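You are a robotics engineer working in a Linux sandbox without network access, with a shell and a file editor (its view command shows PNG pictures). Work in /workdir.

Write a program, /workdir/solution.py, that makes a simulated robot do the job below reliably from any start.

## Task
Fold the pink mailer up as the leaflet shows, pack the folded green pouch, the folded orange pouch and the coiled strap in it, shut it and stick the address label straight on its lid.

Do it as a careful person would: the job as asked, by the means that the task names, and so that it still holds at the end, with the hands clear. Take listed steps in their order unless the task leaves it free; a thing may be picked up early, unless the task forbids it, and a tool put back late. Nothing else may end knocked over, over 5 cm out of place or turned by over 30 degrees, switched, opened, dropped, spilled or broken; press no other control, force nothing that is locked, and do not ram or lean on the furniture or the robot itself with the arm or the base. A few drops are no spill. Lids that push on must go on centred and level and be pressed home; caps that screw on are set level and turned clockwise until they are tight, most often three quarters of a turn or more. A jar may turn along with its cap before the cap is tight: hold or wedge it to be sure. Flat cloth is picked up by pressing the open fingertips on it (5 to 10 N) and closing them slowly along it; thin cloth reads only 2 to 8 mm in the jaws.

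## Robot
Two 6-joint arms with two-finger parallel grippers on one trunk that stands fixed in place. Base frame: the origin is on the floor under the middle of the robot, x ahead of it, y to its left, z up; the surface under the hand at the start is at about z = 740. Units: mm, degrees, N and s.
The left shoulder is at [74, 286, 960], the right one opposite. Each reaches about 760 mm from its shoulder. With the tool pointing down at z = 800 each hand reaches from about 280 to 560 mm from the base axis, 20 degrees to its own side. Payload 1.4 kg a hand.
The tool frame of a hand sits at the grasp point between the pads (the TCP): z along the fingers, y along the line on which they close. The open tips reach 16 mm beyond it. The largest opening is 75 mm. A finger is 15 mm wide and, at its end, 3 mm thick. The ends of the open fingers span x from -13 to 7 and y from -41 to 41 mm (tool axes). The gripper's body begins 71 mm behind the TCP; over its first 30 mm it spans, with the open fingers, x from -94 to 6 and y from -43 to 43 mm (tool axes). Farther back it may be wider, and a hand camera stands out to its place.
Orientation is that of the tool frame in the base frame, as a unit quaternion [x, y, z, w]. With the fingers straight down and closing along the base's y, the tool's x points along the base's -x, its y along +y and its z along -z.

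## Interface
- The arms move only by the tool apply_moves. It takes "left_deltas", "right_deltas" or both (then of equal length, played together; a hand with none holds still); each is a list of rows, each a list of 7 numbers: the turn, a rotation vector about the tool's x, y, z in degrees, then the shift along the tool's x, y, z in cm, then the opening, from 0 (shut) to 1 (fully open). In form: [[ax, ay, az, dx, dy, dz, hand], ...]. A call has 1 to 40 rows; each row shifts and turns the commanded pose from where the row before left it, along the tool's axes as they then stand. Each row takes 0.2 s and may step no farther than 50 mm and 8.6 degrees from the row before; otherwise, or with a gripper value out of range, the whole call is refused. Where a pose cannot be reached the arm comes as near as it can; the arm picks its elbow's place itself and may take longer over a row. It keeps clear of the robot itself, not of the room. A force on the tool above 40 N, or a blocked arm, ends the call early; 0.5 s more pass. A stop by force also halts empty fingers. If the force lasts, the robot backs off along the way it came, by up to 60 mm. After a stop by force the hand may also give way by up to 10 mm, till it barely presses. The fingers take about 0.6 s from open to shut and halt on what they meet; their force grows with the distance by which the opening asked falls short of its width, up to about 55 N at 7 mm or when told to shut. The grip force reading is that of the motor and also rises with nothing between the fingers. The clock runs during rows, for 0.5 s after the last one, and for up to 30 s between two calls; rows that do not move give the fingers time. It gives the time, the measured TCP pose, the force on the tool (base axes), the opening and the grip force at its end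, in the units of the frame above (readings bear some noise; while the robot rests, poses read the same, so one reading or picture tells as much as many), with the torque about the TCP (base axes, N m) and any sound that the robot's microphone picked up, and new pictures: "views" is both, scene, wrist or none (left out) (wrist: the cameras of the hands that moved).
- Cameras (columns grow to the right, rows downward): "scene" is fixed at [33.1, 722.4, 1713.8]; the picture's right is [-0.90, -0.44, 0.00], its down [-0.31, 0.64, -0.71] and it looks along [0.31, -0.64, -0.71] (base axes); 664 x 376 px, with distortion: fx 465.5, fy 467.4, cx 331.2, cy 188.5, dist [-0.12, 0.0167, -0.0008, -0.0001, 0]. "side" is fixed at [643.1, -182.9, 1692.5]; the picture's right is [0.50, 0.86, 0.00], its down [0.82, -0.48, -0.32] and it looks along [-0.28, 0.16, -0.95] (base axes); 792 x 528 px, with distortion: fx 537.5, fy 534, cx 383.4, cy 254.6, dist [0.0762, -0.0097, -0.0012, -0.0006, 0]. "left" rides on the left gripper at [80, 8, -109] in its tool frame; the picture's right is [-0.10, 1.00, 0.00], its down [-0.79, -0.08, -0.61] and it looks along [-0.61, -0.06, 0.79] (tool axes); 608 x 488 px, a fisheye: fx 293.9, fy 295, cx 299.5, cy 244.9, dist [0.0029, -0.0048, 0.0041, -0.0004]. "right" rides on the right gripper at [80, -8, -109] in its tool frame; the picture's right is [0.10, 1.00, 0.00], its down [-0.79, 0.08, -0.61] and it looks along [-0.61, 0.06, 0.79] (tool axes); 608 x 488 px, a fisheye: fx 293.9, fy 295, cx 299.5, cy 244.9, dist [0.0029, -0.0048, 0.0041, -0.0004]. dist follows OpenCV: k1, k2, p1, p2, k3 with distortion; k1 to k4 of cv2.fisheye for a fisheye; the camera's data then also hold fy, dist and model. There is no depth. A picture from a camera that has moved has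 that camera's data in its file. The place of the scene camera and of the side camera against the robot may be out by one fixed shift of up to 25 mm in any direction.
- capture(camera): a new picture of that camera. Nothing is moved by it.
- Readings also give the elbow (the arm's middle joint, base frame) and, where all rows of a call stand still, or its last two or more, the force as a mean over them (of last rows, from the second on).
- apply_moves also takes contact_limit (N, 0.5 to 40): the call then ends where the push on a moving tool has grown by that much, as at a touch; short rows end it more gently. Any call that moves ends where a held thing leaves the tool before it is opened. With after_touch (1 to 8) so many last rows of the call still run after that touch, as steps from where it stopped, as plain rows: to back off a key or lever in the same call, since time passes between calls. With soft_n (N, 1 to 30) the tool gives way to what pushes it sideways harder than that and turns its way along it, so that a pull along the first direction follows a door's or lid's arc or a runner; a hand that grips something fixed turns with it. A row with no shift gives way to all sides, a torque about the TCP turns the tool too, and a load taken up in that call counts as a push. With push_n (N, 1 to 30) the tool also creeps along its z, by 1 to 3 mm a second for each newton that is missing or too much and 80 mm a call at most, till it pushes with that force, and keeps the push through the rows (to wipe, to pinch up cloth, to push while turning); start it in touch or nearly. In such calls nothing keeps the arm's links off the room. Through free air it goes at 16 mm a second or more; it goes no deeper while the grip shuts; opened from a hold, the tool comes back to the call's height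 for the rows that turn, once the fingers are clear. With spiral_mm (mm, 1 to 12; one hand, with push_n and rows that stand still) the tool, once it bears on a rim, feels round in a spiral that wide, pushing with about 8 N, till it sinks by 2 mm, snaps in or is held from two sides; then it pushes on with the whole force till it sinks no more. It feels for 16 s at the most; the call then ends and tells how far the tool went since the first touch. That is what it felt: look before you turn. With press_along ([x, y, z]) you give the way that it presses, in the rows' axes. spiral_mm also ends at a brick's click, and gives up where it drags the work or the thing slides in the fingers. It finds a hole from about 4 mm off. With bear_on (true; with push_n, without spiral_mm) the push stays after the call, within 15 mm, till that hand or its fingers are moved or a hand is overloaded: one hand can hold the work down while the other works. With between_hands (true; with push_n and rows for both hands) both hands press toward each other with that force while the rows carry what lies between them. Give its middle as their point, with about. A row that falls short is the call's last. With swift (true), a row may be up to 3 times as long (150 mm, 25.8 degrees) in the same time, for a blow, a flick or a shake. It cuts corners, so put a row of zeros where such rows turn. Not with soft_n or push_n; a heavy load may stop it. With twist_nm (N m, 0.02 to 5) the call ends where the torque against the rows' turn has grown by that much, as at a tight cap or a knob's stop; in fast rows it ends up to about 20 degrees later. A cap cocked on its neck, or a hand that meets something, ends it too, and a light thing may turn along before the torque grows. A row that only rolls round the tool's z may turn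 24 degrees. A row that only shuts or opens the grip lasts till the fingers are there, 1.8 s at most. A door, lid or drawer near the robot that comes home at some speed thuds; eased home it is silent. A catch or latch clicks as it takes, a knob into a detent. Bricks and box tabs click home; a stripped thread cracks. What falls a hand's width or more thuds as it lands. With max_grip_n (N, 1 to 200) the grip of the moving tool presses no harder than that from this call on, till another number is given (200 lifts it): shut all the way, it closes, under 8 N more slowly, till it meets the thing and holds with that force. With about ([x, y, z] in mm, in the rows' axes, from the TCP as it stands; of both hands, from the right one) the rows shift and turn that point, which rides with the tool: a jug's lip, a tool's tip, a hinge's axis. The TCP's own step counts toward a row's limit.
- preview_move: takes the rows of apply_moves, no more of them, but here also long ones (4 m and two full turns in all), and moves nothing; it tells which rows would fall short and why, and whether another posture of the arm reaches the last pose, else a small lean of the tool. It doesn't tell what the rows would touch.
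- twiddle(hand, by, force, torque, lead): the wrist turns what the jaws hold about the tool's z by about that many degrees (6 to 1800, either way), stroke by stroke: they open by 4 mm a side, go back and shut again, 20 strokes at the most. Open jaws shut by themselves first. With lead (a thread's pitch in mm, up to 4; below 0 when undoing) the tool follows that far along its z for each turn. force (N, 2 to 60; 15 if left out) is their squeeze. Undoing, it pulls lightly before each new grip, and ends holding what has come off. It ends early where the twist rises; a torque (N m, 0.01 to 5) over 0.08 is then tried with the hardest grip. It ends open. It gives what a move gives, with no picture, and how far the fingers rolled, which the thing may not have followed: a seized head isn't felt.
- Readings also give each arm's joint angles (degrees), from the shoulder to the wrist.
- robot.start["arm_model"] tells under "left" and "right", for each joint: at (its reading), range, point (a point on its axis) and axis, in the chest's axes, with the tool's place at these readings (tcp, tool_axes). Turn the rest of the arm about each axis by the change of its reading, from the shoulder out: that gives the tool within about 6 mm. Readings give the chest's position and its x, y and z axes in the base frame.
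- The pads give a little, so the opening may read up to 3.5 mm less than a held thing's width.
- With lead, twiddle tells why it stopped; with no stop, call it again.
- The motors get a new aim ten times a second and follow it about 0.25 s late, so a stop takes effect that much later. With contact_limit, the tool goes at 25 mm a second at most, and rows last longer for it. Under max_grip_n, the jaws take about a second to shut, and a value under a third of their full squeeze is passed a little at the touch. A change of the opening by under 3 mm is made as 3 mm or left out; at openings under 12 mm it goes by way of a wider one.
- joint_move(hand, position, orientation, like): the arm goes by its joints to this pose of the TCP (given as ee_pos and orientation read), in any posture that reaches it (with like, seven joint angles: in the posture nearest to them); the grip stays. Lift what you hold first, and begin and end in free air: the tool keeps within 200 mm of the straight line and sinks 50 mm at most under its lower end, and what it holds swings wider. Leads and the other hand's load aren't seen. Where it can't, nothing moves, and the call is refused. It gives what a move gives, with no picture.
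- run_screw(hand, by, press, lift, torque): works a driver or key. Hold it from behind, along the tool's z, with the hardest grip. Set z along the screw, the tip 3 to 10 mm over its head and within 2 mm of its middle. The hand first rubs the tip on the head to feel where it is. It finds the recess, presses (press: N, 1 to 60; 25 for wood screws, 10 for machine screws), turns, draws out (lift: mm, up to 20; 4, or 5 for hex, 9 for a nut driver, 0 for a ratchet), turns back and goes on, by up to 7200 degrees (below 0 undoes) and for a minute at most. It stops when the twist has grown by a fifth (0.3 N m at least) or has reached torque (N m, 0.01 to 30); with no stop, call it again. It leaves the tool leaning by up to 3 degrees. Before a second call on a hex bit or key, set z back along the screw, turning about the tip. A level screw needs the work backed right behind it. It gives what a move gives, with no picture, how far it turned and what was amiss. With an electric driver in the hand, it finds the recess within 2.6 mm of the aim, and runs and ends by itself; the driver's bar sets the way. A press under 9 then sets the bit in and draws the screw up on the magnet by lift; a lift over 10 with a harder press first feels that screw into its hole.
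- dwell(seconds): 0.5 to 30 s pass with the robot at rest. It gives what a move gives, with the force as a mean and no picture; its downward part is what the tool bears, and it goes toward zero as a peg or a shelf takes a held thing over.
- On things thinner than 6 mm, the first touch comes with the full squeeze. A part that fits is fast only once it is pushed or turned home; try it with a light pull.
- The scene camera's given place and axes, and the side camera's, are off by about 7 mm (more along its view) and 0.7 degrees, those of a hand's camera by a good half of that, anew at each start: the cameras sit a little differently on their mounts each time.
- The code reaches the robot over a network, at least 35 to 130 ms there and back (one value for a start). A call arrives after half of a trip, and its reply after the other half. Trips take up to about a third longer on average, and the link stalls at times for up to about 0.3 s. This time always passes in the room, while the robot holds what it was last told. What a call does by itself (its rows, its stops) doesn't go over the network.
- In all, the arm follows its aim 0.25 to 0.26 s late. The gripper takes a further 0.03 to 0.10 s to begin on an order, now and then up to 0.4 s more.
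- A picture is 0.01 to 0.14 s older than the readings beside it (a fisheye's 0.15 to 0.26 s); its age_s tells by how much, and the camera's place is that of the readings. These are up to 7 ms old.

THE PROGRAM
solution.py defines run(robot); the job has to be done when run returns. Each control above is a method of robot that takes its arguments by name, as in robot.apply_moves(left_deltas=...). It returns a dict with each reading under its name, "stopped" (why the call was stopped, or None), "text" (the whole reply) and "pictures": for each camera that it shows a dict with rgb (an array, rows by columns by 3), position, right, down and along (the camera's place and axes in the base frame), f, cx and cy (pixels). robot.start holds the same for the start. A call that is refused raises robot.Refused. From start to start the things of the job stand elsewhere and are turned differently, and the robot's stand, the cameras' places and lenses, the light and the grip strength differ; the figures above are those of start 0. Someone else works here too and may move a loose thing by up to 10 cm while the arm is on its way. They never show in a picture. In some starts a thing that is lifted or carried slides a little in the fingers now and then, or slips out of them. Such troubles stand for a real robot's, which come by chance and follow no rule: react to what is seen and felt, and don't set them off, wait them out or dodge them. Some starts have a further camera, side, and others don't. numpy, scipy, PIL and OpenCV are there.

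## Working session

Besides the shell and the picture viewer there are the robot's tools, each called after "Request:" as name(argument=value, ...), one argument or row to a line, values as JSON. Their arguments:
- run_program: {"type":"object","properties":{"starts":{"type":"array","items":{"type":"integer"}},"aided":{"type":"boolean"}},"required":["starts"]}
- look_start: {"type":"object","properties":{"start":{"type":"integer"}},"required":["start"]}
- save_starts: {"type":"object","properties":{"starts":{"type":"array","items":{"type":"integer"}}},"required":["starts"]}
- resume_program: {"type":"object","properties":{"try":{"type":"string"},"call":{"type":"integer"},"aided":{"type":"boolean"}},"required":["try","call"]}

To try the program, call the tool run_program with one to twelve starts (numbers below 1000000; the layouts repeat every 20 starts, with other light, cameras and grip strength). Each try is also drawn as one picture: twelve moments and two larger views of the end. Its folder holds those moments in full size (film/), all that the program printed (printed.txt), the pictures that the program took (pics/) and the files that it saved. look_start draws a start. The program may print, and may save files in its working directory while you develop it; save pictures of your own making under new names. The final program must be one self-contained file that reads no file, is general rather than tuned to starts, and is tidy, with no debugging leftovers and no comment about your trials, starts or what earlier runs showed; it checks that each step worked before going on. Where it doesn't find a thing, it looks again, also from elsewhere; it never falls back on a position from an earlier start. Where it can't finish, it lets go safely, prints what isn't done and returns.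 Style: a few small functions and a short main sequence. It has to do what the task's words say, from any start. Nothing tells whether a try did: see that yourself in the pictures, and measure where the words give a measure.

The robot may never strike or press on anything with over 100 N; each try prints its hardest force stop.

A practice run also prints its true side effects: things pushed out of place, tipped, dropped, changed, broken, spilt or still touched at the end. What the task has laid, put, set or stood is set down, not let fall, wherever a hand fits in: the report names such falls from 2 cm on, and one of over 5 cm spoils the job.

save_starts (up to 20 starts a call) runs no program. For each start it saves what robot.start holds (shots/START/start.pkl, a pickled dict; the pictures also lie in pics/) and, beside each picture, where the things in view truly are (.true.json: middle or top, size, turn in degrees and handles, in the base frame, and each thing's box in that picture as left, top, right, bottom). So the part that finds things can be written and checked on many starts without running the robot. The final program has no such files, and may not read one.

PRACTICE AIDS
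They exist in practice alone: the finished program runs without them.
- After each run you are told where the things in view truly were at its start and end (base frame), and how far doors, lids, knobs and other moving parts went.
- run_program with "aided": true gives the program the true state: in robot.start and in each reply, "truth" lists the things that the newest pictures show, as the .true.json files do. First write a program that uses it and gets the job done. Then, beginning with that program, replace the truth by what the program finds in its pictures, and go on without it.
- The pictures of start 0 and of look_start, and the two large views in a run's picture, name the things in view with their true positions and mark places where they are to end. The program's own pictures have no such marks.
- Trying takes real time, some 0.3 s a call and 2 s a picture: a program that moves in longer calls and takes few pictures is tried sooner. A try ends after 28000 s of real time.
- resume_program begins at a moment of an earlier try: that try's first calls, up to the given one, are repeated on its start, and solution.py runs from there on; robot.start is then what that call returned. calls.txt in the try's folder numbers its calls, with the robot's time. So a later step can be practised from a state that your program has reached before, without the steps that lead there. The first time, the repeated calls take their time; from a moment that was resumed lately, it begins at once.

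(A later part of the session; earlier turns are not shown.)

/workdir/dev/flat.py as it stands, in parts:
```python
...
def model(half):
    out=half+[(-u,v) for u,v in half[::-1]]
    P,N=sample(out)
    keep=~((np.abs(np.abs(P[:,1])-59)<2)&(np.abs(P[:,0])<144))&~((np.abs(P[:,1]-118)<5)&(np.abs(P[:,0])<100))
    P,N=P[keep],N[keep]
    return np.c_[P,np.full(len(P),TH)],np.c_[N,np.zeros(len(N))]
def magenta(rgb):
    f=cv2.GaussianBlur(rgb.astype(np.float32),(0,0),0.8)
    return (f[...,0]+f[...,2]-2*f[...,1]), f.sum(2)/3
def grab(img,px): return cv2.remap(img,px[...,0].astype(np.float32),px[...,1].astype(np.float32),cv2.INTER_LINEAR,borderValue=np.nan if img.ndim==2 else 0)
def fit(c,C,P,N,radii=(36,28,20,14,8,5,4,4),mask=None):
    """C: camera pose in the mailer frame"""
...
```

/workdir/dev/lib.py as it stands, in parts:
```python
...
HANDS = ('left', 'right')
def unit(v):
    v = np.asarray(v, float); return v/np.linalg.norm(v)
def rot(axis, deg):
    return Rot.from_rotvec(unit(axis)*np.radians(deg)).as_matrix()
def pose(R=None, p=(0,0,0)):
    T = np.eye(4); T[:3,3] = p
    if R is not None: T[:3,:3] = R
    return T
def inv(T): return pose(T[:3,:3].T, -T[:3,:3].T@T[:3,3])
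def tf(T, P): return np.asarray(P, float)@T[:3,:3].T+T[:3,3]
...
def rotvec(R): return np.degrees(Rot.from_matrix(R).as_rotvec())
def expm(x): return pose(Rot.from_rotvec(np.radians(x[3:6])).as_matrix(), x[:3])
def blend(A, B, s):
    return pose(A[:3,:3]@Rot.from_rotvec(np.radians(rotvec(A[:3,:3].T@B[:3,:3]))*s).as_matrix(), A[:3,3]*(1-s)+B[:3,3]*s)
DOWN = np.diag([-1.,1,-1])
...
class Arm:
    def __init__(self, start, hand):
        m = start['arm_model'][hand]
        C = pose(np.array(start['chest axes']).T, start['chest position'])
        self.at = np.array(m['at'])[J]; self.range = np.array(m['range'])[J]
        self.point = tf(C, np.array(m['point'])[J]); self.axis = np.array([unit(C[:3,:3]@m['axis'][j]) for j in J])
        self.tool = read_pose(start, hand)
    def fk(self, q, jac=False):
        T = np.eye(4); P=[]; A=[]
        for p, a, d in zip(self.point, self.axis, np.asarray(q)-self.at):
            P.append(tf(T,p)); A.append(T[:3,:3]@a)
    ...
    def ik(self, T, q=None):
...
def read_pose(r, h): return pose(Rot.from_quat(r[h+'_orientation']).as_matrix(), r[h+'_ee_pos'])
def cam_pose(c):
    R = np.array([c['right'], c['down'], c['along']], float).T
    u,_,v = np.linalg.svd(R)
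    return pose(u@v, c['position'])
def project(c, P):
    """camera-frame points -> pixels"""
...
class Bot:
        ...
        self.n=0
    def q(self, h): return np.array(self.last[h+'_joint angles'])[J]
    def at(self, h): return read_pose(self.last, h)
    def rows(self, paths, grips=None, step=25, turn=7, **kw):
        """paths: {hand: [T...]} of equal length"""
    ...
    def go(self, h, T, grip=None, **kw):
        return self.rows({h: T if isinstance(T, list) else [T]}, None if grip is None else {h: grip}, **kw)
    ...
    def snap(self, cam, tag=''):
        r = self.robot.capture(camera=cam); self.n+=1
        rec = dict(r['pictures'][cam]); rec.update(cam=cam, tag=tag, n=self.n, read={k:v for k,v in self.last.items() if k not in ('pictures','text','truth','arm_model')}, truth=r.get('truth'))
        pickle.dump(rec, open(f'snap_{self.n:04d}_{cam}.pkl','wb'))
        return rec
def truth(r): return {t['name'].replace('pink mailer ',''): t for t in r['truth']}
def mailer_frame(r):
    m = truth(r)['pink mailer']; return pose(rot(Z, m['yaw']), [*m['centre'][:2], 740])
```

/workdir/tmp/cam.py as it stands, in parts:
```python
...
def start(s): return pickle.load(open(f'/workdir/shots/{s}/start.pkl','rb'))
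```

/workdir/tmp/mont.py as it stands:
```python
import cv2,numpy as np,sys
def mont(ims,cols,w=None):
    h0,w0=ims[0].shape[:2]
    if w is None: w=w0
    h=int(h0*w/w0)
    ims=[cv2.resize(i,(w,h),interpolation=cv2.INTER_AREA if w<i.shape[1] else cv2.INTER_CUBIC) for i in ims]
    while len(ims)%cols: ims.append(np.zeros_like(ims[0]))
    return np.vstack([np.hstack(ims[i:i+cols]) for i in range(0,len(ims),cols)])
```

View /workdir/tmp/o.png

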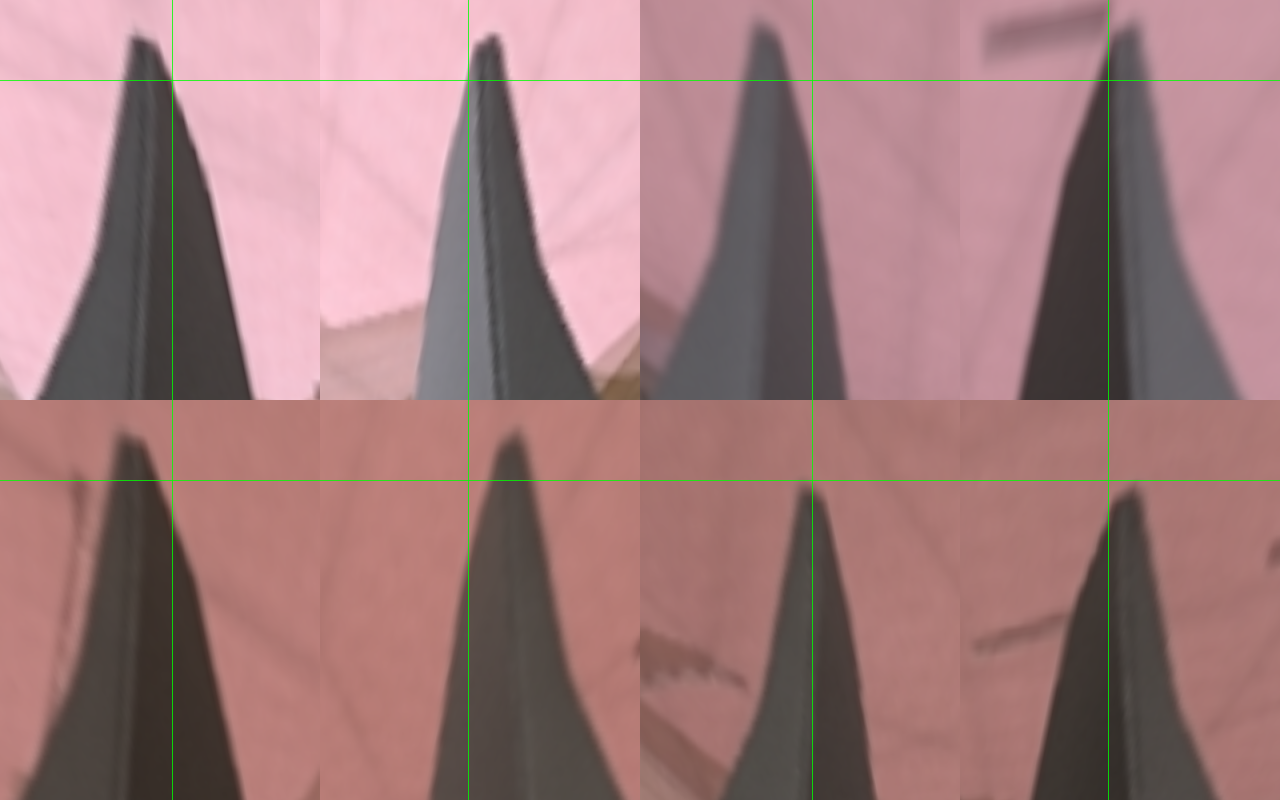

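```bash
cd /workdir; python3 - <<'E'
s=open('dev/lib.py').read()
s=s.replace('''    return Rot.from_rotvec(unit(axis)*np.radians(deg)).as_matrix()
''','''    x, y, z = unit(axis); a = np.radians(deg)
    K = np.array([[0,-z,y],[z,0,-x],[-y,x,0]])
    return np.eye(3)+np.sin(a)*K+(1-np.cos(a))*K@K
''')
s=s.replace('''        self.tool = read_pose(start, hand)
    def fk(self, q, jac=False):
        T = np.eye(4); P=[]; A=[]
''','''        self.tool = read_pose(start, hand); self.base = np.eye(4)
    def fk(self, q, jac=False):
        T = self.base; P=[]; A=[]
''')
open('dev/lib.py','w').write(s)
E
cat > dev/cal.py <<'E'
from flat import *
import copy
from scipy.optimize import least_squares
def edge_fit(c, img, C, P, T, radii, free=6, floor=0.05):
    """P points, T tangents (bright side on the left in the picture is decided by sign), C camera pose"""
def finger_edges(gap=75):
    E=[]
    for s in (-1,1):
        g=gap/2
        for a,b,inside in (((7,g+2.8,15),(7,g+6.6,-7),(7,g,0)),((7,g+.6,16),(7,g+2.2,16),(7,g+1,0)),((6,g,16),(-5,g,16),(7,g+3,0))):
            for t in np.linspace(0,1,8): E.append([np.array(a)*(1-t)+np.array(b)*t,np.subtract(b,a),inside]); E[-1]=np.array(E[-1])*[1,s,1]
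    return np.array(E)
def find_fingers(cs):
    """camera pose in the true tool frame"""
    c=cs[0]; h=c['cam']
    K=np.mean([inv(read_pose(k['read'],h))@cam_pose(k) for k in cs],0); K=pose(Rot.from_matrix(K[:3,:3]).as_matrix(),K[:3,3])
    m=np.mean([magenta(k['rgb'])[0] for k in cs],0); E=finger_edges()
    def geom(d):
        Ki=inv(pose(None,d)@K); px=project(c,tf(Ki,E[:,0])); t=project(c,tf(Ki,E[:,0]+.01*E[:,1]))-px
        n=np.c_[t[:,1],-t[:,0]]; n/=np.linalg.norm(n,axis=1)[:,None]
        n*=-np.sign(((project(c,tf(Ki,E[:,2]))-px)*n).sum(1))[:,None]
        return px,n
    def score(d,w):
        px,n=geom(d); v=grab(m,np.stack([px+w*n,px-w*n],1)); return np.mean(v[:,0]-v[:,1])
    g=np.arange(-12,12.1,2); best=max(([x,y,z] for x in g for y in g for z in g[::2]),key=lambda d:score(np.array(d),1.5))
    d=np.array(best,float)
    for _ in range(6):
        px,n=geom(d); pl=grab(m,px[:,None]+np.arange(-2.5,2.51,.5)[None,:,None]*n[:,None])
        lo=pl[:,:2].mean(1);hi=pl[:,-2:].mean(1); r=-(np.clip((pl-lo[:,None])/(hi-lo+1e-6)[:,None],0,1).sum(1)-5.5)*.5
        Jm=np.stack([((geom(d+e*.01)[0]-px)*n).sum(1)/.01 for e in np.eye(3)],1)
        d=d+np.linalg.lstsq(Jm,r,rcond=None)[0]
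    return K,d,np.std(r)
def hand_mask(c,K,gap=75):
    im=np.zeros(c['rgb'].shape[:2],np.uint8); g=gap/2
    hulls=[[(x,s*y,z) for x,y,z in ((7,g,16),(7,g+3,16),(-7,g,16),(7,g+7,-9),(7,g+28,-50),(7,g+28,-75),(-94,g,-50),(-94,g+28,-50),(7,g,-75),(-94,g,-75))] for s in(-1,1)]
    hulls.append([(x,y,z) for x in(7,-94) for y in(-50,50) for z in(-62,-140)])
    for H in hulls:
        H=np.array(H,float); pts=(H[:,None,None]+np.linspace(0,1,5)[:,None]*(H[None,:,None]-H[:,None,None])).reshape(-1,3)
        cv2.fillConvexPoly(im,cv2.convexHull(project(c,tf(inv(K),pts)).astype(np.int32)),1)
    y,x=np.indices(im.shape); im[np.hypot(x-c['cx'],y-c['cy'])>315]=1
    return cv2.dilate(im,np.ones((9,9)))
def grav(arm,q):
    T,Jm,P,A=arm.fk(q,True)
    coms=np.array([(P[1]+P[2])/2,(P[2]+P[3])/2,(P[3]+P[4])/2,P[5],tf(T,[-40,0,-100])]); m=np.array([1.3,1.0,.4,.35,.7])
    return np.array([0]+[A[j]@np.cross(((coms[j-1:]-P[j])*m[j-1:,None]).sum(0)/1000,[0,0,-9.81]) for j in range(1,6)])
SIG=np.array([2]*6+[3]*3+[.5]*3+[3]*3+[1]*3+[.1,.1,.5,.5,.5]); MEAN=np.r_[np.zeros(18),.05,0,.6,.5,0]
class Truer:
    def __init__(self,arm): self.arm=arm; self.x=MEAN.copy(); self.K=None; self.views=[]
    def parts(self,x): return pose(None,[350,0,740])@expm(x[12:18])@pose(None,[-350,0,-740]), expm(x[6:12])
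    def true(self,q,x=None,g=None):
        x=self.x if x is None else x; g=grav(self.arm,q) if g is None else g; B,E=self.parts(x)
        return B@self.arm.fk(q+x[:6]+np.r_[0,x[18:]]*g)@E
    def command(self,T,q=None):
        B,E=self.parts(self.x); qt,m=self.arm.ik(inv(B)@T@inv(E),q)
        q=qt-self.x[:6]-np.r_[0,self.x[18:]]*grav(self.arm,qt-self.x[:6])
        m=min(np.minimum(q-self.arm.range[:,0],self.arm.range[:,1]-q).min(),99 if m>-99 else m)
        return self.arm.fk(q),q,m
    def solve(self):
        G=[grav(self.arm,q) for q,T in self.views]
        def err(x):
            return np.array([np.r_[E[:3,3],rotvec(E[:3,:3])] for E in (inv(T)@self.true(q,x,g) for (q,T),g in zip(self.views,G))])
        self.x=least_squares(lambda x:np.r_[(err(x)/[1,1,1,.25,.25,.25]).ravel(),(x-MEAN)/SIG],self.x,max_nfev=6).x
        return err(self.x)
BL=model(half)
def calibrate(arm,cs,M):
    t=Truer(arm); K,d,s=find_fingers(cs); t.K=pose(None,d)@K; mask=hand_mask(cs[0],t.K)
    for c in cs:
        h=c['cam']; T0=read_pose(c['read'],h); q=arm.ik(T0,np.array(c['read'][h+'_joint angles'])[J])[0]
        C,i=fit(c,inv(M)@cam_pose(c),*BL,mask=mask)
        if (i['ok']&(np.abs(i['r'])<1.5)).sum()>80: t.views.append((q,M@C@inv(t.K)))
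    e=t.solve(); t.info=f'fingers {d} {s:.2f} views {len(t.views)} rms {np.sqrt((e**2).mean(0))} x {t.x}'
    return t
E
cat > tmp/t5.py <<'E'
import sys,glob,time; sys.path.insert(0,'/workdir/dev')
from cal import *
np.set_printoptions(precision=2)
for run in ('004_start1','004_start2'):
  s=pickle.load(open(f'shots/{run[-1]}/start.pkl','rb'))
  for h in HANDS:
    cs=[pickle.load(open(f,'rb')) for f in sorted(glob.glob(f'runs/{run}/snap*{h}*'))]
    t0=time.time();t=calibrate(Arm(s,h),cs,mailer_frame(cs[0])); print(t.info,time.time()-t0)
E
python3 tmp/t5.py
```

```text
fingers [-3.27  0.41  0.66] 0.08 views 14 rms [0.79 1.1  0.79 0.2  0.17 0.09] x [ 0.98 -0.57 -0.12 -2.76  0.63  1.33 -1.7   0.34 -0.66 -0.2   0.03 -0.09 -4.47  1.91  1.28 -0.12 -1.2   1.19  0.1  -0.01  0.56  0.59  0.03] 0.9491715431213379
fingers [-5.28  1.78  2.67] 0.05 views 14 rms [1.22 1.12 1.01 0.2  0.17 0.14] x [-1.85 -0.29  0.43  2.09 -2.64 -1.82 -0.45 -0.75  0.76  0.04  0.1  -0.1   7.01  4.5  -2.69 -0.81 -0.82  1.19  0.04  0.02  0.52  0.79 -0.02] 0.9601037502288818
fingers [-7.07 -0.76  7.16] 0.10 views 14 rms [0.87 1.27 0.88 0.23 0.17 0.21] x [-0.9  -0.24  0.48 -1.4  -2.42  1.2  -1.72  0.29  0.76  0.05  0.32 -0.08 -1.02  1.39  2.03  0.5  -0.92  0.    0.06  0.01  0.57  0.58  0.05] 0.9497394561767578
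fingers [-0.35 -0.54  2.02] 0.10 views 14 rms [0.85 1.55 0.61 0.2  0.22 0.13] x [-0.66 -0.23  0.19  1.36  0.91  1.66 -1.05 -0.22  2.36  0.37  0.04  0.11  4.49  2.64 -1.14 -0.96 -1.21  1.01  0.04 -0.01  1.05  0.74  0.  ] 0.9592924118041992
```

```bash
cd /workdir
cat > dev/exp.py <<'E'
from cal import *
import sys, glob, re
TIP=np.array([0.,0,16])
def aim(zdir,xhint):
    z=unit(zdir); x=unit(np.asarray(xhint,float)-z*np.dot(xhint,z)); return np.c_[x,np.cross(z,x),z]
def lean(toward,deg):
    return unit(toward)*np.sin(np.radians(deg))-Z*np.cos(np.radians(deg))
SHORT={'left ':'L','right ':'R','front ':'f','back ':'b','outer wall':'out','inner wall':'inn','wall top':'top','lid wing':'wing','tuck flap':'tuck'}
class Dev(Bot):
    def __init__(self,robot,resume=None):
        self.sn=int(re.search(r'start(\d+)',os.getcwd()).group(1)); sys.stdout=open('log.txt','w',buffering=1)
        super().__init__(robot)
        s0=pickle.load(open(f'/workdir/shots/{self.sn}/start.pkl','rb')); self.arm={h:Arm(s0,h) for h in HANDS}
        self.states={}
        if resume:
            self.states={k:v for k,v in pickle.load(open(f'/workdir/runs/{resume[0]}/states.pkl','rb')).items() if k<=resume[1]}
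            self.cmd,self.grip,self.goal,self.M,self.last=copy.deepcopy(self.states[resume[1]]); self.n=resume[1]
        else: self.M=mailer_frame(robot.start)
        f=f'/workdir/dev/cal_{self.sn}.pkl'
        if not os.path.exists(f): pickle.dump(self.calib(),open(f,'wb'))
        self.tr=pickle.load(open(f,'rb'))
        if not resume: self.goal={h:self.real(h) for h in HANDS}
    def calib(self):
        rng=np.random.default_rng(1); out={}
        park={'left':pose(DOWN,[300,380,960]),'right':pose(DOWN,[300,-380,960])}; self.rows({h:[park[h]] for h in HANDS})
        for h,sg in (('left',-1),('right',1)):
            cs=[]
            while len(cs)<10:
                p=tf(self.M,[sg*rng.uniform(-30,120),rng.uniform(-30,130),rng.uniform(60,160)]); az=np.degrees(np.arctan2(p[1]+sg*300,p[0]-60))
                T=pose(rot(Z,az)@rot(Y,rng.uniform(-40,8))@rot(X,rng.uniform(-30,30))@rot(Z,rng.uniform(-80,80))@DOWN,p)
                if p[0]<290 or min(self.arm[h].ik(blend(self.cmd[h],T,s))[1] for s in (.25,.5,.75,1))<6: continue
                self.go(h,T); self.go(h,T); cs.append(self.snap(h))
            self.go(h,park[h]); out[h]=calibrate(self.arm[h],cs,self.M); print(out[h].info)
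        return out
    def save(self):
        if hasattr(self,'goal'):
            self.states[self.n]=copy.deepcopy((self.cmd,self.grip,self.goal,self.M,{k:v for k,v in self.last.items() if k not in('pictures','text')})); pickle.dump(self.states,open('states.pkl','wb'))
    def real(self,h): return self.tr[h].true(self.arm[h].ik(self.at(h),self.q(h))[0])
    def tool(self,R,p,tip=TIP): return self.M@pose(R,np.asarray(p,float)-R@np.asarray(tip,float))
    def move(self,paths,grips=None,step=25,turn=7,**kw):
        paths={h:(p if isinstance(p,list) else [p]) for h,p in paths.items()}; n=max(len(p) for p in paths.values())
        out={h:[] for h in paths}; q={h:self.q(h) for h in paths}; worst={h:99 for h in paths}
        for i in range(n):
            nxt={h:p[min(i,len(p)-1)] for h,p in paths.items()}
            m=int(max(1,*[np.ceil(max(np.linalg.norm(nxt[h][:3,3]-self.goal[h][:3,3])/step,np.linalg.norm(rotvec(self.goal[h][:3,:3].T@nxt[h][:3,:3]))/turn)-1e-6) for h in paths]))
            for h in paths:
                for k in range(m):
                    C,q[h],mg=self.tr[h].command(blend(self.goal[h],nxt[h],(k+1)/m),q[h]); out[h].append(C)
                    if mg<worst[h]: worst[h]=mg; wq=q[h]
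                self.goal[h]=nxt[h]
        for h in paths:
            if worst[h]<2: print('  ?? margin',h,worst[h],wq)
            if worst[h]<-5: raise SystemExit
        r=self.rows(out,grips,step=48,turn=8.4,**kw)
        if r['stopped'] or [k for k in r if 'short' in k]:
            for h in paths: self.goal[h]=self.real(h)
        self.save(); return r
    def tell(self,h,tag='',tip=TIP):
        A=inv(self.M)@self.real(h); G=inv(self.M)@self.goal[h]
        print(f"[{self.n}] {tag} {h[0]} tip {tf(A,tip)} err {tf(A,tip)-tf(G,tip)} F {self.M[:3,:3].T@self.last[h+'_ft_force']} gap {self.last[h+'_finger_gap']}")
    def look(self,tag='',cams=('side',),follow=False):
        T={}
        for c in cams: rec=self.snap(c,tag); T.update(truth(rec))
        m=T.get('pink mailer')
        def nm(k):
            for a,b_ in SHORT.items(): k=k.replace(a,b_)
            return k
        Mn=mailer_frame(rec) if m else self.M; D=inv(self.M)@Mn
        print(f"[{self.n}] {tag} t={self.last['time_s']} moved {D[:2,3]} {rotvec(D[:3,:3])[2]:.0f} z {m and m['centre'][2]} tilt {m and m['tilt']} |",' '.join(f"{nm(k)}={t['now']:.0f}" for k,t in sorted(T.items()) if 'now' in t))
        if follow: self.M=Mn
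        self.save(); return T
    def wait(self,s): self.last=self.robot.dwell(seconds=s); self.n+=1; self.save()
E
cat > tmp/show.py <<'E'
import sys,glob,pickle; sys.path.insert(0,'/workdir/dev'); sys.path.insert(0,'/workdir/tmp')
from lib import *
from mont import mont
# show.py run cam [numbers|a-b] -> tmp/o.png ; fixed cameras are cropped round the mailer
run=sorted(glob.glob('/workdir/runs/*'+sys.argv[1]+'*'))[-1] if sys.argv[1]!='last' else sorted(glob.glob('/workdir/runs/*'))[-1]
cams=sys.argv[2].split(','); sel=sys.argv[3] if len(sys.argv)>3 else '0-9999'; cols=int(sys.argv[4]) if len(sys.argv)>4 else 4; W=int(sys.argv[5]) if len(sys.argv)>5 else 400
R=float(sys.argv[6]) if len(sys.argv)>6 else 240
want=set()
for p in sel.split(','):
    a=p.split('-'); want|=set(range(int(a[0]),int(a[-1])+1))
ims=[]
for f in sorted(glob.glob(run+'/snap_*.pkl')):
    c=pickle.load(open(f,'rb'))
    if c['n'] not in want or (c['cam'] not in cams and cams!=['all']): continue
    im=c['rgb'][...,::-1].copy()
    if c['cam'] in('side','scene'):
        ctr=np.array(c['centre'] if 'centre' in c else truth(c)['pink mailer']['centre'])+[20,0,30]; Pc=tf(inv(cam_pose(c)),ctr); p=project(c,Pc); r=R*c['f']/Pc[2]
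        A=np.float32([[W/2/r,0,W/2-p[0]*W/2/r],[0,W/2/r,W*.4-p[1]*W/2/r]]); im=cv2.warpAffine(im,A,(W,int(W*.8)),flags=cv2.INTER_CUBIC)
    else: im=cv2.resize(im,(W,int(W*.8)),interpolation=cv2.INTER_AREA if W<600 else cv2.INTER_CUBIC)
    cv2.putText(im,f"{c['n']} {c['tag']}",(4,16),0,.5,(0,255,255),1,cv2.LINE_AA); ims.append(im)
cv2.imwrite('/workdir/tmp/o.png',mont(ims,min(cols,len(ims)))); print(run,len(ims))
E
python3 - <<'E'
import sys,glob; sys.path.insert(0,'/workdir/dev')
from cal import *
for run in ('004_start1','004_start2'):
  s=pickle.load(open(f'shots/{run[-1]}/start.pkl','rb')); o={}
  for h in HANDS:
    cs=[pickle.load(open(f,'rb')) for f in sorted(glob.glob(f'runs/{run}/snap*{h}*'))]
    o[h]=calibrate(Arm(s,h),cs,mailer_frame(cs[0]))
  pickle.dump(o,open(f'dev/cal_{run[-1]}.pkl','wb'))
E
cat > solution.py <<'E'
import sys; sys.path.insert(0,'/workdir/dev')
from exp import *
def run(robot):
    b=Dev(robot)
    RL=aim(lean([1,.5,0],20),[-1,-.5,0]); RR=aim(lean([-1,0,0],35),[0,-1,0])
    b.move({'left':b.tool(RL,[-100,0,150]),'right':b.tool(RR,[240,0,150])},{'left':0,'right':0})
    b.move({'left':b.tool(RL,[110,0,40]),'right':b.tool(RR,[236,0,30])})
    for z in (10,5,3,1,-2,-5):
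        b.move({'left':b.tool(RL,[135,0,z]),'right':b.tool(RR,[232,0,max(z,0)])}); b.tell('left'); b.tell('right')
    b.look('down',('side','right'))
    for u in (226,222,219):
        b.move({'right':b.tool(RR,[u,0,1])}); b.tell('right')
    b.look('push',('side','right'))
    def P(a,r): return [160+r*np.cos(np.radians(a)),0,1.4+r*np.sin(np.radians(a))]
    b.move({'right':[b.tool(RR,P(a,58)) for a in (3,6,9,12,15)]}); b.tell('right')
    b.look('lift',('side','right'))
    b.move({'right':[b.tool(RR,P(a,r)) for a,r in ((20,54),(25,50),(30,46))]}); b.tell('right')
    b.look('lift30',('side','right'))
    for top in (45,60,90):
        b.move({'right':[b.tool(RR,P(top,46))]},step=5); b.tell('right')
        b.look(f'at{top}',('side',))
        b.move({'right':[b.tool(RR,P(a,46)) for a in np.linspace(top,8,6)]}); b.tell('right')
        b.look(f'back',('side',))
        b.wait(5); b.look('later')
        b.move({'right':[b.tool(RR,P(a,46)) for a in np.linspace(8,top,6)]})
E
```

```text
(no output)
```

Request:
run_program(
  starts=[1],
  aided=true,
)

```text
start 1: the program ran to its end; ended at 49 s after 42 calls; force stops 0; side effects: post box right side is still touched; picture: runs/005_start1/film.png
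truly, at the start (base frame, mm): pink mailer middle [390.0, 30.0, 741.0], turned -79.0 degrees; folded green pouch middle [590.0, -368.0, 749.0], turned -75.0 degrees; pink mailer inside top [394.0, 31.0, 743.0], turned -79.0 degrees; folded orange pouch middle [447.0, -394.0, 749.0], turned 95.0 degrees; coiled strap middle [584.0, -140.0, 749.0], turned -96.0 degrees; address label middle [617.0, 230.0, 815.0], turned -74.0 degrees; pink mailer left inner wall middle [353.0, 220.0, 741.0], turned to 0.0 degrees (shut 90.0, open 0.0); pink mailer left wall top middle [359.0, 188.0, 741.0], turned to 0.0 degrees (shut 90.0, open 0.0); pink mailer left outer wall middle [366.0, 154.0, 741.0], turned to -0.0 degrees (shut 90.0, open 0.0); pink mailer left front ear middle [283.0, 129.0, 741.0], turned to -0.0 degrees (shut 90.0, open 0.0); pink mailer left back ear middle [452.0, 162.0, 741.0], turned to 0.0 degrees (shut 90.0, open 0.0); pink mailer left lid wing middle [539.0, 168.0, 741.0], turned to 0.0 degrees (shut 90.0, open 0.0)
truly, at the end (base frame, mm): pink mailer middle [390.0, 31.0, 741.0], turned -79.0 degrees; folded green pouch middle [590.0, -368.0, 749.0], turned -75.0 degrees; pink mailer inside top [394.0, 31.0, 743.0], turned -79.0 degrees; folded orange pouch middle [447.0, -394.0, 749.0], turned 95.0 degrees; coiled strap middle [584.0, -140.0, 749.0], turned -96.0 degrees; address label middle [617.0, 230.0, 815.0], turned -74.0 degrees; pink mailer right outer wall middle [414.0, -94.0, 741.0], turned to -0.0 degrees (shut 90.0, open 0.0); pink mailer right wall top middle [421.0, -127.0, 741.0], turned to 0.0 degrees (shut 90.0, open 0.0); pink mailer right inner wall middle [427.0, -160.0, 742.0], turned to -0.0 degrees (shut 90.0,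 open 0.0); pink mailer right front ear middle [328.0, -101.0, 742.0], turned to 0.0 degrees (shut 90.0, open 0.0); pink mailer right back ear middle [497.0, -68.0, 742.0], turned to 0.0 degrees (shut 90.0, open 0.0); pink mailer front wall middle [305.0, 14.0, 742.0], turned to 0.0 degrees (shut 90.0, open 0.0); pink mailer back wall middle [476.0, 47.0, 741.0], turned to 0.0 degrees (shut 90.0, open 0.0); pink mailer right lid wing middle [580.0, -41.0, 742.0], turned to 0.0 degrees (shut 90.0, open 0.0); pink mailer lid middle [559.0, 63.0, 741.0], turned to 0.0 degrees (shut 90.0, open 0.0); pink mailer left outer wall middle [366.0, 155.0, 741.0], turned to 0.0 degrees (shut 90.0, open 0.0)
truly, parts that move: pink mailer left inner wall turns from 90 (shut) to 0 (open) degrees: 0 at the start, 0 to 0 on the way, 0 at the end; pink mailer left wall top turns from 90 (shut) to 0 (open) degrees: 0 at the start, 0 to 0 on the way, 0 at the end; pink mailer left outer wall turns from 90 (shut) to 0 (open) degrees: -0 at the start, -0 to -0 on the way, 0 at the end; pink mailer left front ear turns from 90 (shut) to 0 (open) degrees: -0 at the start, -0 to -0 on the way, -0 at the end; pink mailer left back ear turns from 90 (shut) to 0 (open) degrees: 0 at the start, 0 to 0 on the way, 0 at the end; pink mailer left lid wing turns from 90 (shut) to 0 (open) degrees: 0 at the start, 0 to 0 on the way, 0 at the end; pink mailer right inner wall turns from 90 (shut) to 0 (open) degrees: 0 at the start, 0 to 0 on the way, -0 at the end; pink mailer right wall top turns from 90 (shut) to 0 (open) degrees: 0 at the start, 0 to 0 on the way, 0 at the end
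```

```bash
cd /workdir; cat $(ls -d runs/* | tail -1)/log.txt; python3 tmp/show.py last all 0-22 4 400
```

```text
[3]  l tip [133.7   0.2  12.6] err [-1.3  0.2  2.6] F [-4.8 -2.6  0.4] gap 0.0
[3]  r tip [235.2   1.8  11.3] err [3.2 1.8 1.3] F [ 0.2 -0.4  0.6] gap 0.0
[4]  l tip [133.2   0.1   7.8] err [-1.8  0.1  2.8] F [-3.8 -2.4  0.1] gap 0.0
[4]  r tip [234.8   1.1   6.9] err [2.8 1.1 1.9] F [ 0.4 -0.1  0.2] gap 0.0
[5]  l tip [133.7  -0.1   5.8] err [-1.3 -0.1  2.8] F [-0.9 -0.5 -0.3] gap 0.0
[5]  r tip [234.5   0.3   4.1] err [2.5 0.3 1.1] F [-0.7 -4.7  2.3] gap 0.0
[6]  l tip [135.    0.8   5.2] err [0.  0.8 4.2] F [-0.4 -0.2  0.2] gap 0.0
[6]  r tip [234.2   1.1   1.8] err [2.2 1.1 0.8] F [ 0.1 -0.9  1.7] gap 0.0
[7]  l tip [134.8   0.6   4. ] err [-0.2  0.6  6. ] F [-1.4 -0.1  2. ] gap 0.0
[7]  r tip [234.3   1.1   1.9] err [2.3 1.1 1.9] F [ 0.3 -0.7  0.6] gap 0.0
[8]  l tip [134.7   0.4   3.4] err [-0.3  0.4  8.4] F [-7.3 -3.5  3.6] gap 0.0
[8]  r tip [234.3   1.    1.9] err [2.3 1.  1.9] F [-1.1 -0.4  1.4] gap 0.0
[10] down t=11.2 moved [0. 0.] 0 z 742.0 tilt 0 | bwall=-0 fwall=0 Lout=-0 lid=0 Rbear=0 Rfear=0 Rinn=-0 Rwing=0 Rout=-0 Rtop=0
[11]  r tip [231.    1.    1.1] err [5.  1.  0.1] F [ 2.8  1.8 -0.2] gap 0.0
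[12]  r tip [228.2   1.1   1.3] err [6.2 1.1 0.3] F [3.  1.3 0.6] gap 0.0
[13]  r tip [224.2   0.7   1.1] err [5.2 0.7 0.1] F [2.  1.  0.3] gap 0.0
[15] push t=13.7 moved [0. 0.] 0 z 741.0 tilt 0 | bwall=-0 fwall=0 Lout=-0 lid=0 Rbear=0 Rfear=0 Rinn=-0 Rwing=0 Rout=-0 Rtop=0
[16]  r tip [217.7  -1.5  11.8] err [ 1.7 -1.5 -4.7] F [ 0.6  0.7 -0.3] gap 0.0
[18] lift t=15.5 moved [0. 0.] 0 z 742.0 tilt 0 | bwall=-0 fwall=0 Lout=0 lid=0 Rbear=0 Rfear=0 Rinn=-0 Rwing=0 Rout=-0 Rtop=0
[19]  r tip [201.9  -1.2  20.9] err [ 2.  -1.2 -3.5] F [ 1.2  1.8 -1.2] gap 0.0
[21] lift30 t=16.9 moved [0. 0.] 0 z 741.0 tilt 0 | bwall=-0 fwall=0 Lout=0 lid=0 Rbear=0 Rfear=0 Rinn=-0 Rwing=0 Rout=-0 Rtop=0
[22]  r tip [194.    0.3  30.7] err [ 1.5  0.3 -3.2] F [ 0.9  0.7 -1.5] gap 0.0
[23] at45 t=18.2 moved [0. 0.] 0 z 741.0 tilt 0 | bwall=-0 fwall=0 Lout=0 lid=0 Rbear=0 Rfear=0 Rinn=-0 Rwing=0 Rout=-0 Rtop=0
[24]  r tip [205.    0.1   9.7] err [-0.6  0.1  1.9] F [-1.1 -0.2  0.8] gap 0.0
[25] back t=20.1 moved [0. 0.] 0 z 741.0 tilt 0 | bwall=-0 fwall=0 Lout=0 lid=0 Rbear=0 Rfear=0 Rinn=-0 Rwing=0 Rout=-0 Rtop=0
[27] later t=25.8 moved [0. 0.] 0 z 741.0 tilt 0 | bwall=-0 fwall=0 Lout=-0 lid=0 Rbear=0 Rfear=0 Rinn=-0 Rwing=0 Rout=-0 Rtop=0
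[29]  r tip [185.    1.7  37.4] err [ 2.   1.7 -3.8] F [ 1.1  1.  -0.1] gap 0.0
[30] at60 t=28.9 moved [0. 0.] 0 z 741.0 tilt 0 | bwall=-0 fwall=0 Lout=-0 lid=0 Rbear=0 Rfear=0 Rinn=-0 Rwing=0 Rout=-0 Rtop=0
[31]  r tip [204.8  -0.3   9.6] err [-0.8 -0.3  1.8] F [-0.6 -1.1  1.2] gap 0.0
[32] back t=30.8 moved [0. 0.] 0 z 741.0 tilt 0 | bwall=-0 fwall=0 Lout=-0 lid=0 Rbear=0 Rfear=0 Rinn=-0 Rwing=0 Rout=-0 Rtop=0
[34] later t=36.4 moved [0. 0.] 0 z 741.0 tilt 0 | bwall=-0 fwall=0 Lout=-0 lid=0 Rbear=0 Rfear=0 Rinn=-0 Rwing=0 Rout=-0 Rtop=0
[36]  r tip [175.2   0.2  41.4] err [15.2  0.2 -6. ] F [ 5.2  3.3 -2.4] gap 0.0
[37] at90 t=39.9 moved [0. 0.] 0 z 741.0 tilt 0 | bwall=-0 fwall=0 Lout=0 lid=0 Rbear=0 Rfear=0 Rinn=-0 Rwing=0 Rout=-0 Rtop=0
[38]  r tip [206.3  -0.2   8.3] err [ 0.8 -0.2  0.5] F [-0.1  2.1 -0.7] gap 0.0
[39] back t=41.8 moved [0. 0.] 0 z 741.0 tilt 0 | bwall=-0 fwall=0 Lout=0 lid=0 Rbear=0 Rfear=0 Rinn=-0 Rwing=0 Rout=-0 Rtop=0
[41] later t=47.5 moved [0. 0.] 0 z 741.0 tilt 0 | bwall=-0 fwall=0 Lout=-0 lid=0 Rbear=0 Rfear=0 Rinn=-0 Rwing=0 Rout=-0 Rtop=0
/workdir/runs/005_start1 8
```

View /workdir/tmp/o.png

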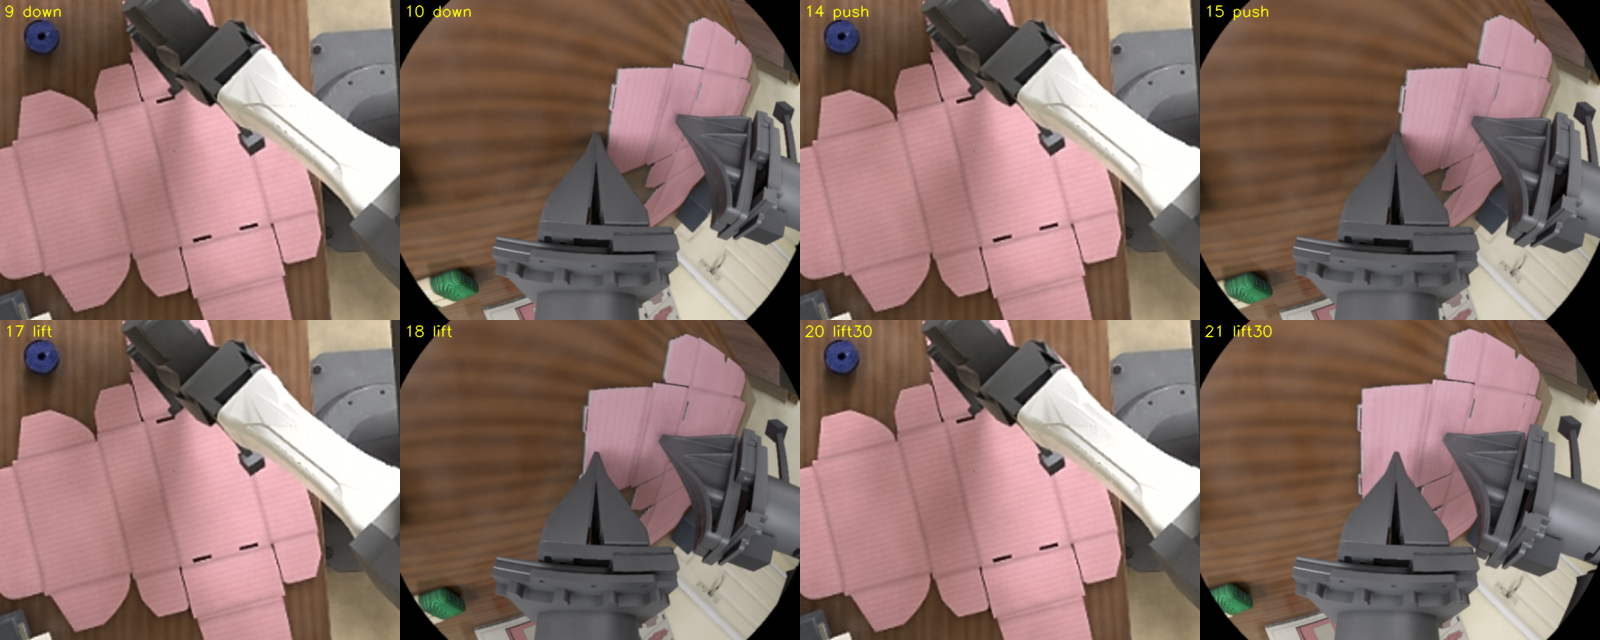

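```bash
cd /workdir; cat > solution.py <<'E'
import sys; sys.path.insert(0,'/workdir/dev')
from exp import *
def run(robot):
    b=Dev(robot)
    RL=aim(lean([1,.3,0],25),[-1,-.5,0]); RR=aim(lean([-1,0,0],10),[0,-1,0])
    b.move({'left':b.tool(RL,[-100,0,150]),'right':b.tool(RR,[240,0,150])},{'left':0,'right':0})
    b.move({'left':b.tool(RL,[70,0,30]),'right':b.tool(RR,[236,0,30])})
    b.move({'left':b.tool(RL,[70,0,-10])}); b.tell('left')
    def P(a,r): return [160+r*np.cos(np.radians(a)),0,1.4+r*np.sin(np.radians(a))]
    for tilt,deep in ((0,208),(12,208),(20,208)):
        RR=aim(lean([-1,0,0],tilt),[0,-1,0])
        b.move({'right':[b.tool(RR,[232,0,50]),b.tool(RR,[232,0,10])]})
        b.move({'right':b.tool(RR,[232,0,-1])}); b.tell('right')
        for u in (222,215,deep):
            b.move({'right':b.tool(RR,[u,0,-1])}); b.tell('right')
        for z in (4,8,12,18,26):
            b.move({'right':b.tool(RR,[deep,0,z])}); b.tell('right')
            if z>10: T=b.look(f'tilt{tilt} z{z}',('right',))
        if T['right inner wall']['centre'][2]>744: break
    b.move({'right':b.tool(RR,[195,0,35])}); b.look('more',('right','scene'))
    b.move({'right':b.tool(RR,[170,0,45])}); b.look('more',('right','scene'))
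    b.move({'right':b.tool(RR,[240,0,45])}); b.look('free',('right','scene'))
E
```

```text
(no output)
```

Request:
run_program(
  starts=[1],
  aided=true,
)

```text
start 1: the program ran to its end; ended at 28 s after 38 calls; force stops 0; side effects: post box is still touched; picture: runs/006_start1/film.png
truly, at the start (base frame, mm): pink mailer middle [390.0, 30.0, 741.0], turned -79.0 degrees; folded green pouch middle [590.0, -368.0, 749.0], turned -75.0 degrees; pink mailer inside top [394.0, 31.0, 743.0], turned -79.0 degrees; folded orange pouch middle [447.0, -394.0, 749.0], turned 95.0 degrees; coiled strap middle [584.0, -140.0, 749.0], turned -96.0 degrees; address label middle [617.0, 230.0, 815.0], turned -74.0 degrees; pink mailer left inner wall middle [353.0, 220.0, 741.0], turned to 0.0 degrees (shut 90.0, open 0.0); pink mailer left wall top middle [359.0, 188.0, 741.0], turned to 0.0 degrees (shut 90.0, open 0.0); pink mailer left outer wall middle [366.0, 154.0, 741.0], turned to -0.0 degrees (shut 90.0, open 0.0); pink mailer left front ear middle [283.0, 129.0, 741.0], turned to -0.0 degrees (shut 90.0, open 0.0); pink mailer left back ear middle [452.0, 162.0, 741.0], turned to 0.0 degrees (shut 90.0, open 0.0); pink mailer left lid wing middle [539.0, 168.0, 741.0], turned to 0.0 degrees (shut 90.0, open 0.0)
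truly, at the end (base frame, mm): pink mailer middle [390.0, 45.0, 741.0], turned -80.0 degrees; folded green pouch middle [590.0, -368.0, 749.0], turned -75.0 degrees; pink mailer inside top [394.0, 46.0, 743.0], turned -80.0 degrees; folded orange pouch middle [447.0, -394.0, 749.0], turned 95.0 degrees; coiled strap middle [584.0, -140.0, 749.0], turned -96.0 degrees; address label middle [617.0, 230.0, 815.0], turned -74.0 degrees; pink mailer right outer wall middle [412.0, -79.0, 742.0], turned to 0.0 degrees (shut 90.0, open 0.0); pink mailer right wall top middle [418.0, -113.0, 742.0], turned to 5.9 degrees (shut 90.0, open 0.0); pink mailer right inner wall middle [423.0, -145.0, 749.0], turned to 7.0 degrees (shut 90.0, open 0.0); pink mailer right front ear middle [326.0, -85.0, 742.0], turned to 0.0 degrees (shut 90.0, open 0.0); pink mailer right back ear middle [495.0, -56.0, 742.0], turned to 0.0 degrees (shut 90.0, open 0.0); pink mailer front wall middle [305.0, 31.0, 742.0], turned to 0.0 degrees (shut 90.0, open 0.0); pink mailer back wall middle [476.0, 60.0, 741.0], turned to -0.0 degrees (shut 90.0, open 0.0); pink mailer right lid wing middle [579.0, -31.0, 742.0], turned to 0.0 degrees (shut 90.0, open 0.0); pink mailer lid middle [560.0, 75.0, 741.0], turned to 0.0 degrees (shut 90.0, open 0.0); pink mailer left outer wall middle [369.0, 170.0, 742.0], turned to 0.0 degrees (shut 90.0, open 0.0)
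truly, parts that move: pink mailer left inner wall turns from 90 (shut) to 0 (open) degrees: 0 at the start, 0 to 0 on the way, 0 at the end; pink mailer left wall top turns from 90 (shut) to 0 (open) degrees: 0 at the start, 0 to 0 on the way, 0 at the end; pink mailer left outer wall turns from 90 (shut) to 0 (open) degrees: -0 at the start, -0 to -0 on the way, 0 at the end; pink mailer left front ear turns from 90 (shut) to 0 (open) degrees: -0 at the start, -0 to -0 on the way, -0 at the end; pink mailer left back ear turns from 90 (shut) to 0 (open) degrees: 0 at the start, 0 to 0 on the way, 0 at the end; pink mailer left lid wing turns from 90 (shut) to 0 (open) degrees: 0 at the start, 0 to 0 on the way, 0 at the end; pink mailer right inner wall turns from 90 (shut) to 0 (open) degrees: 0 at the start, 0 to 23.9 on the way, 7 at the end; pink mailer right wall top turns from 90 (shut) to 0 (open) degrees: 0 at the start, 0 to 22.4 on the way, 5.9 at the end
```

```bash
cd /workdir; cat $(ls -d runs/* | tail -1)/log.txt; python3 tmp/show.py last right 0-999 4 360
```

```text
[3]  l tip [72.7  1.6  4. ] err [ 2.7  1.6 14. ] F [-1.5  0.7  6.6] gap 0.0
[5]  r tip [233.1   1.5   1.7] err [1.1 1.5 2.7] F [ 0.6 -0.9  0.3] gap 0.0
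[6]  r tip [223.9   0.9   1.7] err [1.9 0.9 2.7] F [ 0.4 -2.3 -0.2] gap 0.0
[7]  r tip [222.7   0.7   2. ] err [7.7 0.7 3. ] F [ 2.5 -1.7 -0.6] gap 0.0
[8]  r tip [222.3   0.9   1.6] err [14.3  0.9  2.6] F [ 3.9 -2.2  1.7] gap 0.0
[9]  r tip [222.4   0.4   3.2] err [14.4  0.4 -0.8] F [ 3.6 -4.1  0.9] gap 0.0
[10]  r tip [222.4   0.4   3.9] err [14.4  0.4 -4.1] F [ 3.1 -2.4 -1.7] gap 0.0
[11]  r tip [222.1   0.7   7.6] err [14.1  0.7 -4.4] F [ 3.2  0.8 -1. ] gap 0.0
[12] tilt0 z12 t=14.1 moved [1.2 0.8] 0 z 741.0 tilt 0 | bwall=-0 fwall=0 Lout=0 lid=0 Rbear=0 Rfear=0 Rinn=1 Rwing=0 Rout=2 Rtop=1
[13]  r tip [212.1  -1.8  14.7] err [ 4.1 -1.8 -3.3] F [-1.1  0.2 -1.1] gap 0.0
[14] tilt0 z18 t=15.0 moved [1.2 0.8] 0 z 741.0 tilt 0 | bwall=-0 fwall=0 Lout=0 lid=0 Rbear=0 Rfear=0 Rinn=1 Rwing=0 Rout=0 Rtop=1
[15]  r tip [211.8  -2.1  23.3] err [ 3.8 -2.1 -2.7] F [-0.7  0.4 -0.8] gap 0.0
[16] tilt0 z26 t=15.9 moved [1.2 0.8] 0 z 741.0 tilt 0 | bwall=-0 fwall=0 Lout=0 lid=0 Rbear=0 Rfear=0 Rinn=1 Rwing=0 Rout=0 Rtop=1
[18]  r tip [233.4   1.1   2.5] err [1.4 1.1 3.5] F [ 0.1 -2.   0.2] gap 0.0
[19]  r tip [225.8  -0.2   0.8] err [ 3.8 -0.2  1.8] F [-0.1 -4.   1.2] gap 0.0
[20]  r tip [222.8   0.2   0.6] err [7.8 0.2 1.6] F [1.8 3.9 0.2] gap 0.0
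[21]  r tip [222.3  -0.2   0.2] err [14.3 -0.2  1.2] F [ 3.1 -1.3  2.7] gap 0.0
[22]  r tip [222.5  -0.3   0.9] err [14.5 -0.3 -3.1] F [ 3.2  1.3 -1.4] gap 0.0
[23]  r tip [222.5  -0.5   3.6] err [14.5 -0.5 -4.4] F [ 2.3  0.4 -0.8] gap 0.0
[24]  r tip [222.6  -0.5   6.8] err [14.6 -0.5 -5.2] F [ 3.1 -1.5 -0.5] gap 0.0
[25] tilt12 z12 t=22.9 moved [1.2 0.8] 0 z 741.0 tilt 0 | bwall=-0 fwall=0 Lout=0 lid=0 Rbear=0 Rfear=0 Rinn=1 Rwing=0 Rout=3 Rtop=1
[26]  r tip [221.9  -0.7  13.3] err [13.9 -0.7 -4.7] F [ 1.5  0.1 -0.8] gap 0.0
[27] tilt12 z18 t=23.7 moved [1.2 0.8] 0 z 741.0 tilt 0 | bwall=-0 fwall=0 Lout=0 lid=0 Rbear=0 Rfear=0 Rinn=2 Rwing=0 Rout=4 Rtop=2
[28]  r tip [220.6  -0.9  20.1] err [12.6 -0.9 -5.9] F [ 2.4 -0.8 -0.3] gap 0.0
[29] tilt12 z26 t=24.6 moved [1.2 0.8] 0 z 741.0 tilt 0 | bwall=-0 fwall=0 Lout=0 lid=0 Rbear=0 Rfear=0 Rinn=3 Rwing=0 Rout=6 Rtop=4
[32] more t=25.5 moved [1.2 0.8] 0 z 741.0 tilt 0 | bwall=-0 fwall=0 Lout=0 lid=0 Rbear=0 Rfear=0 Rinn=8 Rwing=0 Rout=7 Rtop=9
[35] more t=26.6 moved [-2.8  1.6] 0 z 741.0 tilt 0 | bwall=0 fwall=0 Lout=-0 lid=-0 Rbear=0 Rfear=0 Rinn=24 Rwing=0 Rout=0 Rtop=22
[38] free t=28.0 moved [-14.7   2.9] -1 z 741.0 tilt 0 | bwall=-0 fwall=0 Lout=0 lid=0 Rbear=0 Rfear=0 Rinn=7 Rwing=0 Rout=0 Rtop=6
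/workdir/runs/006_start1 9
```

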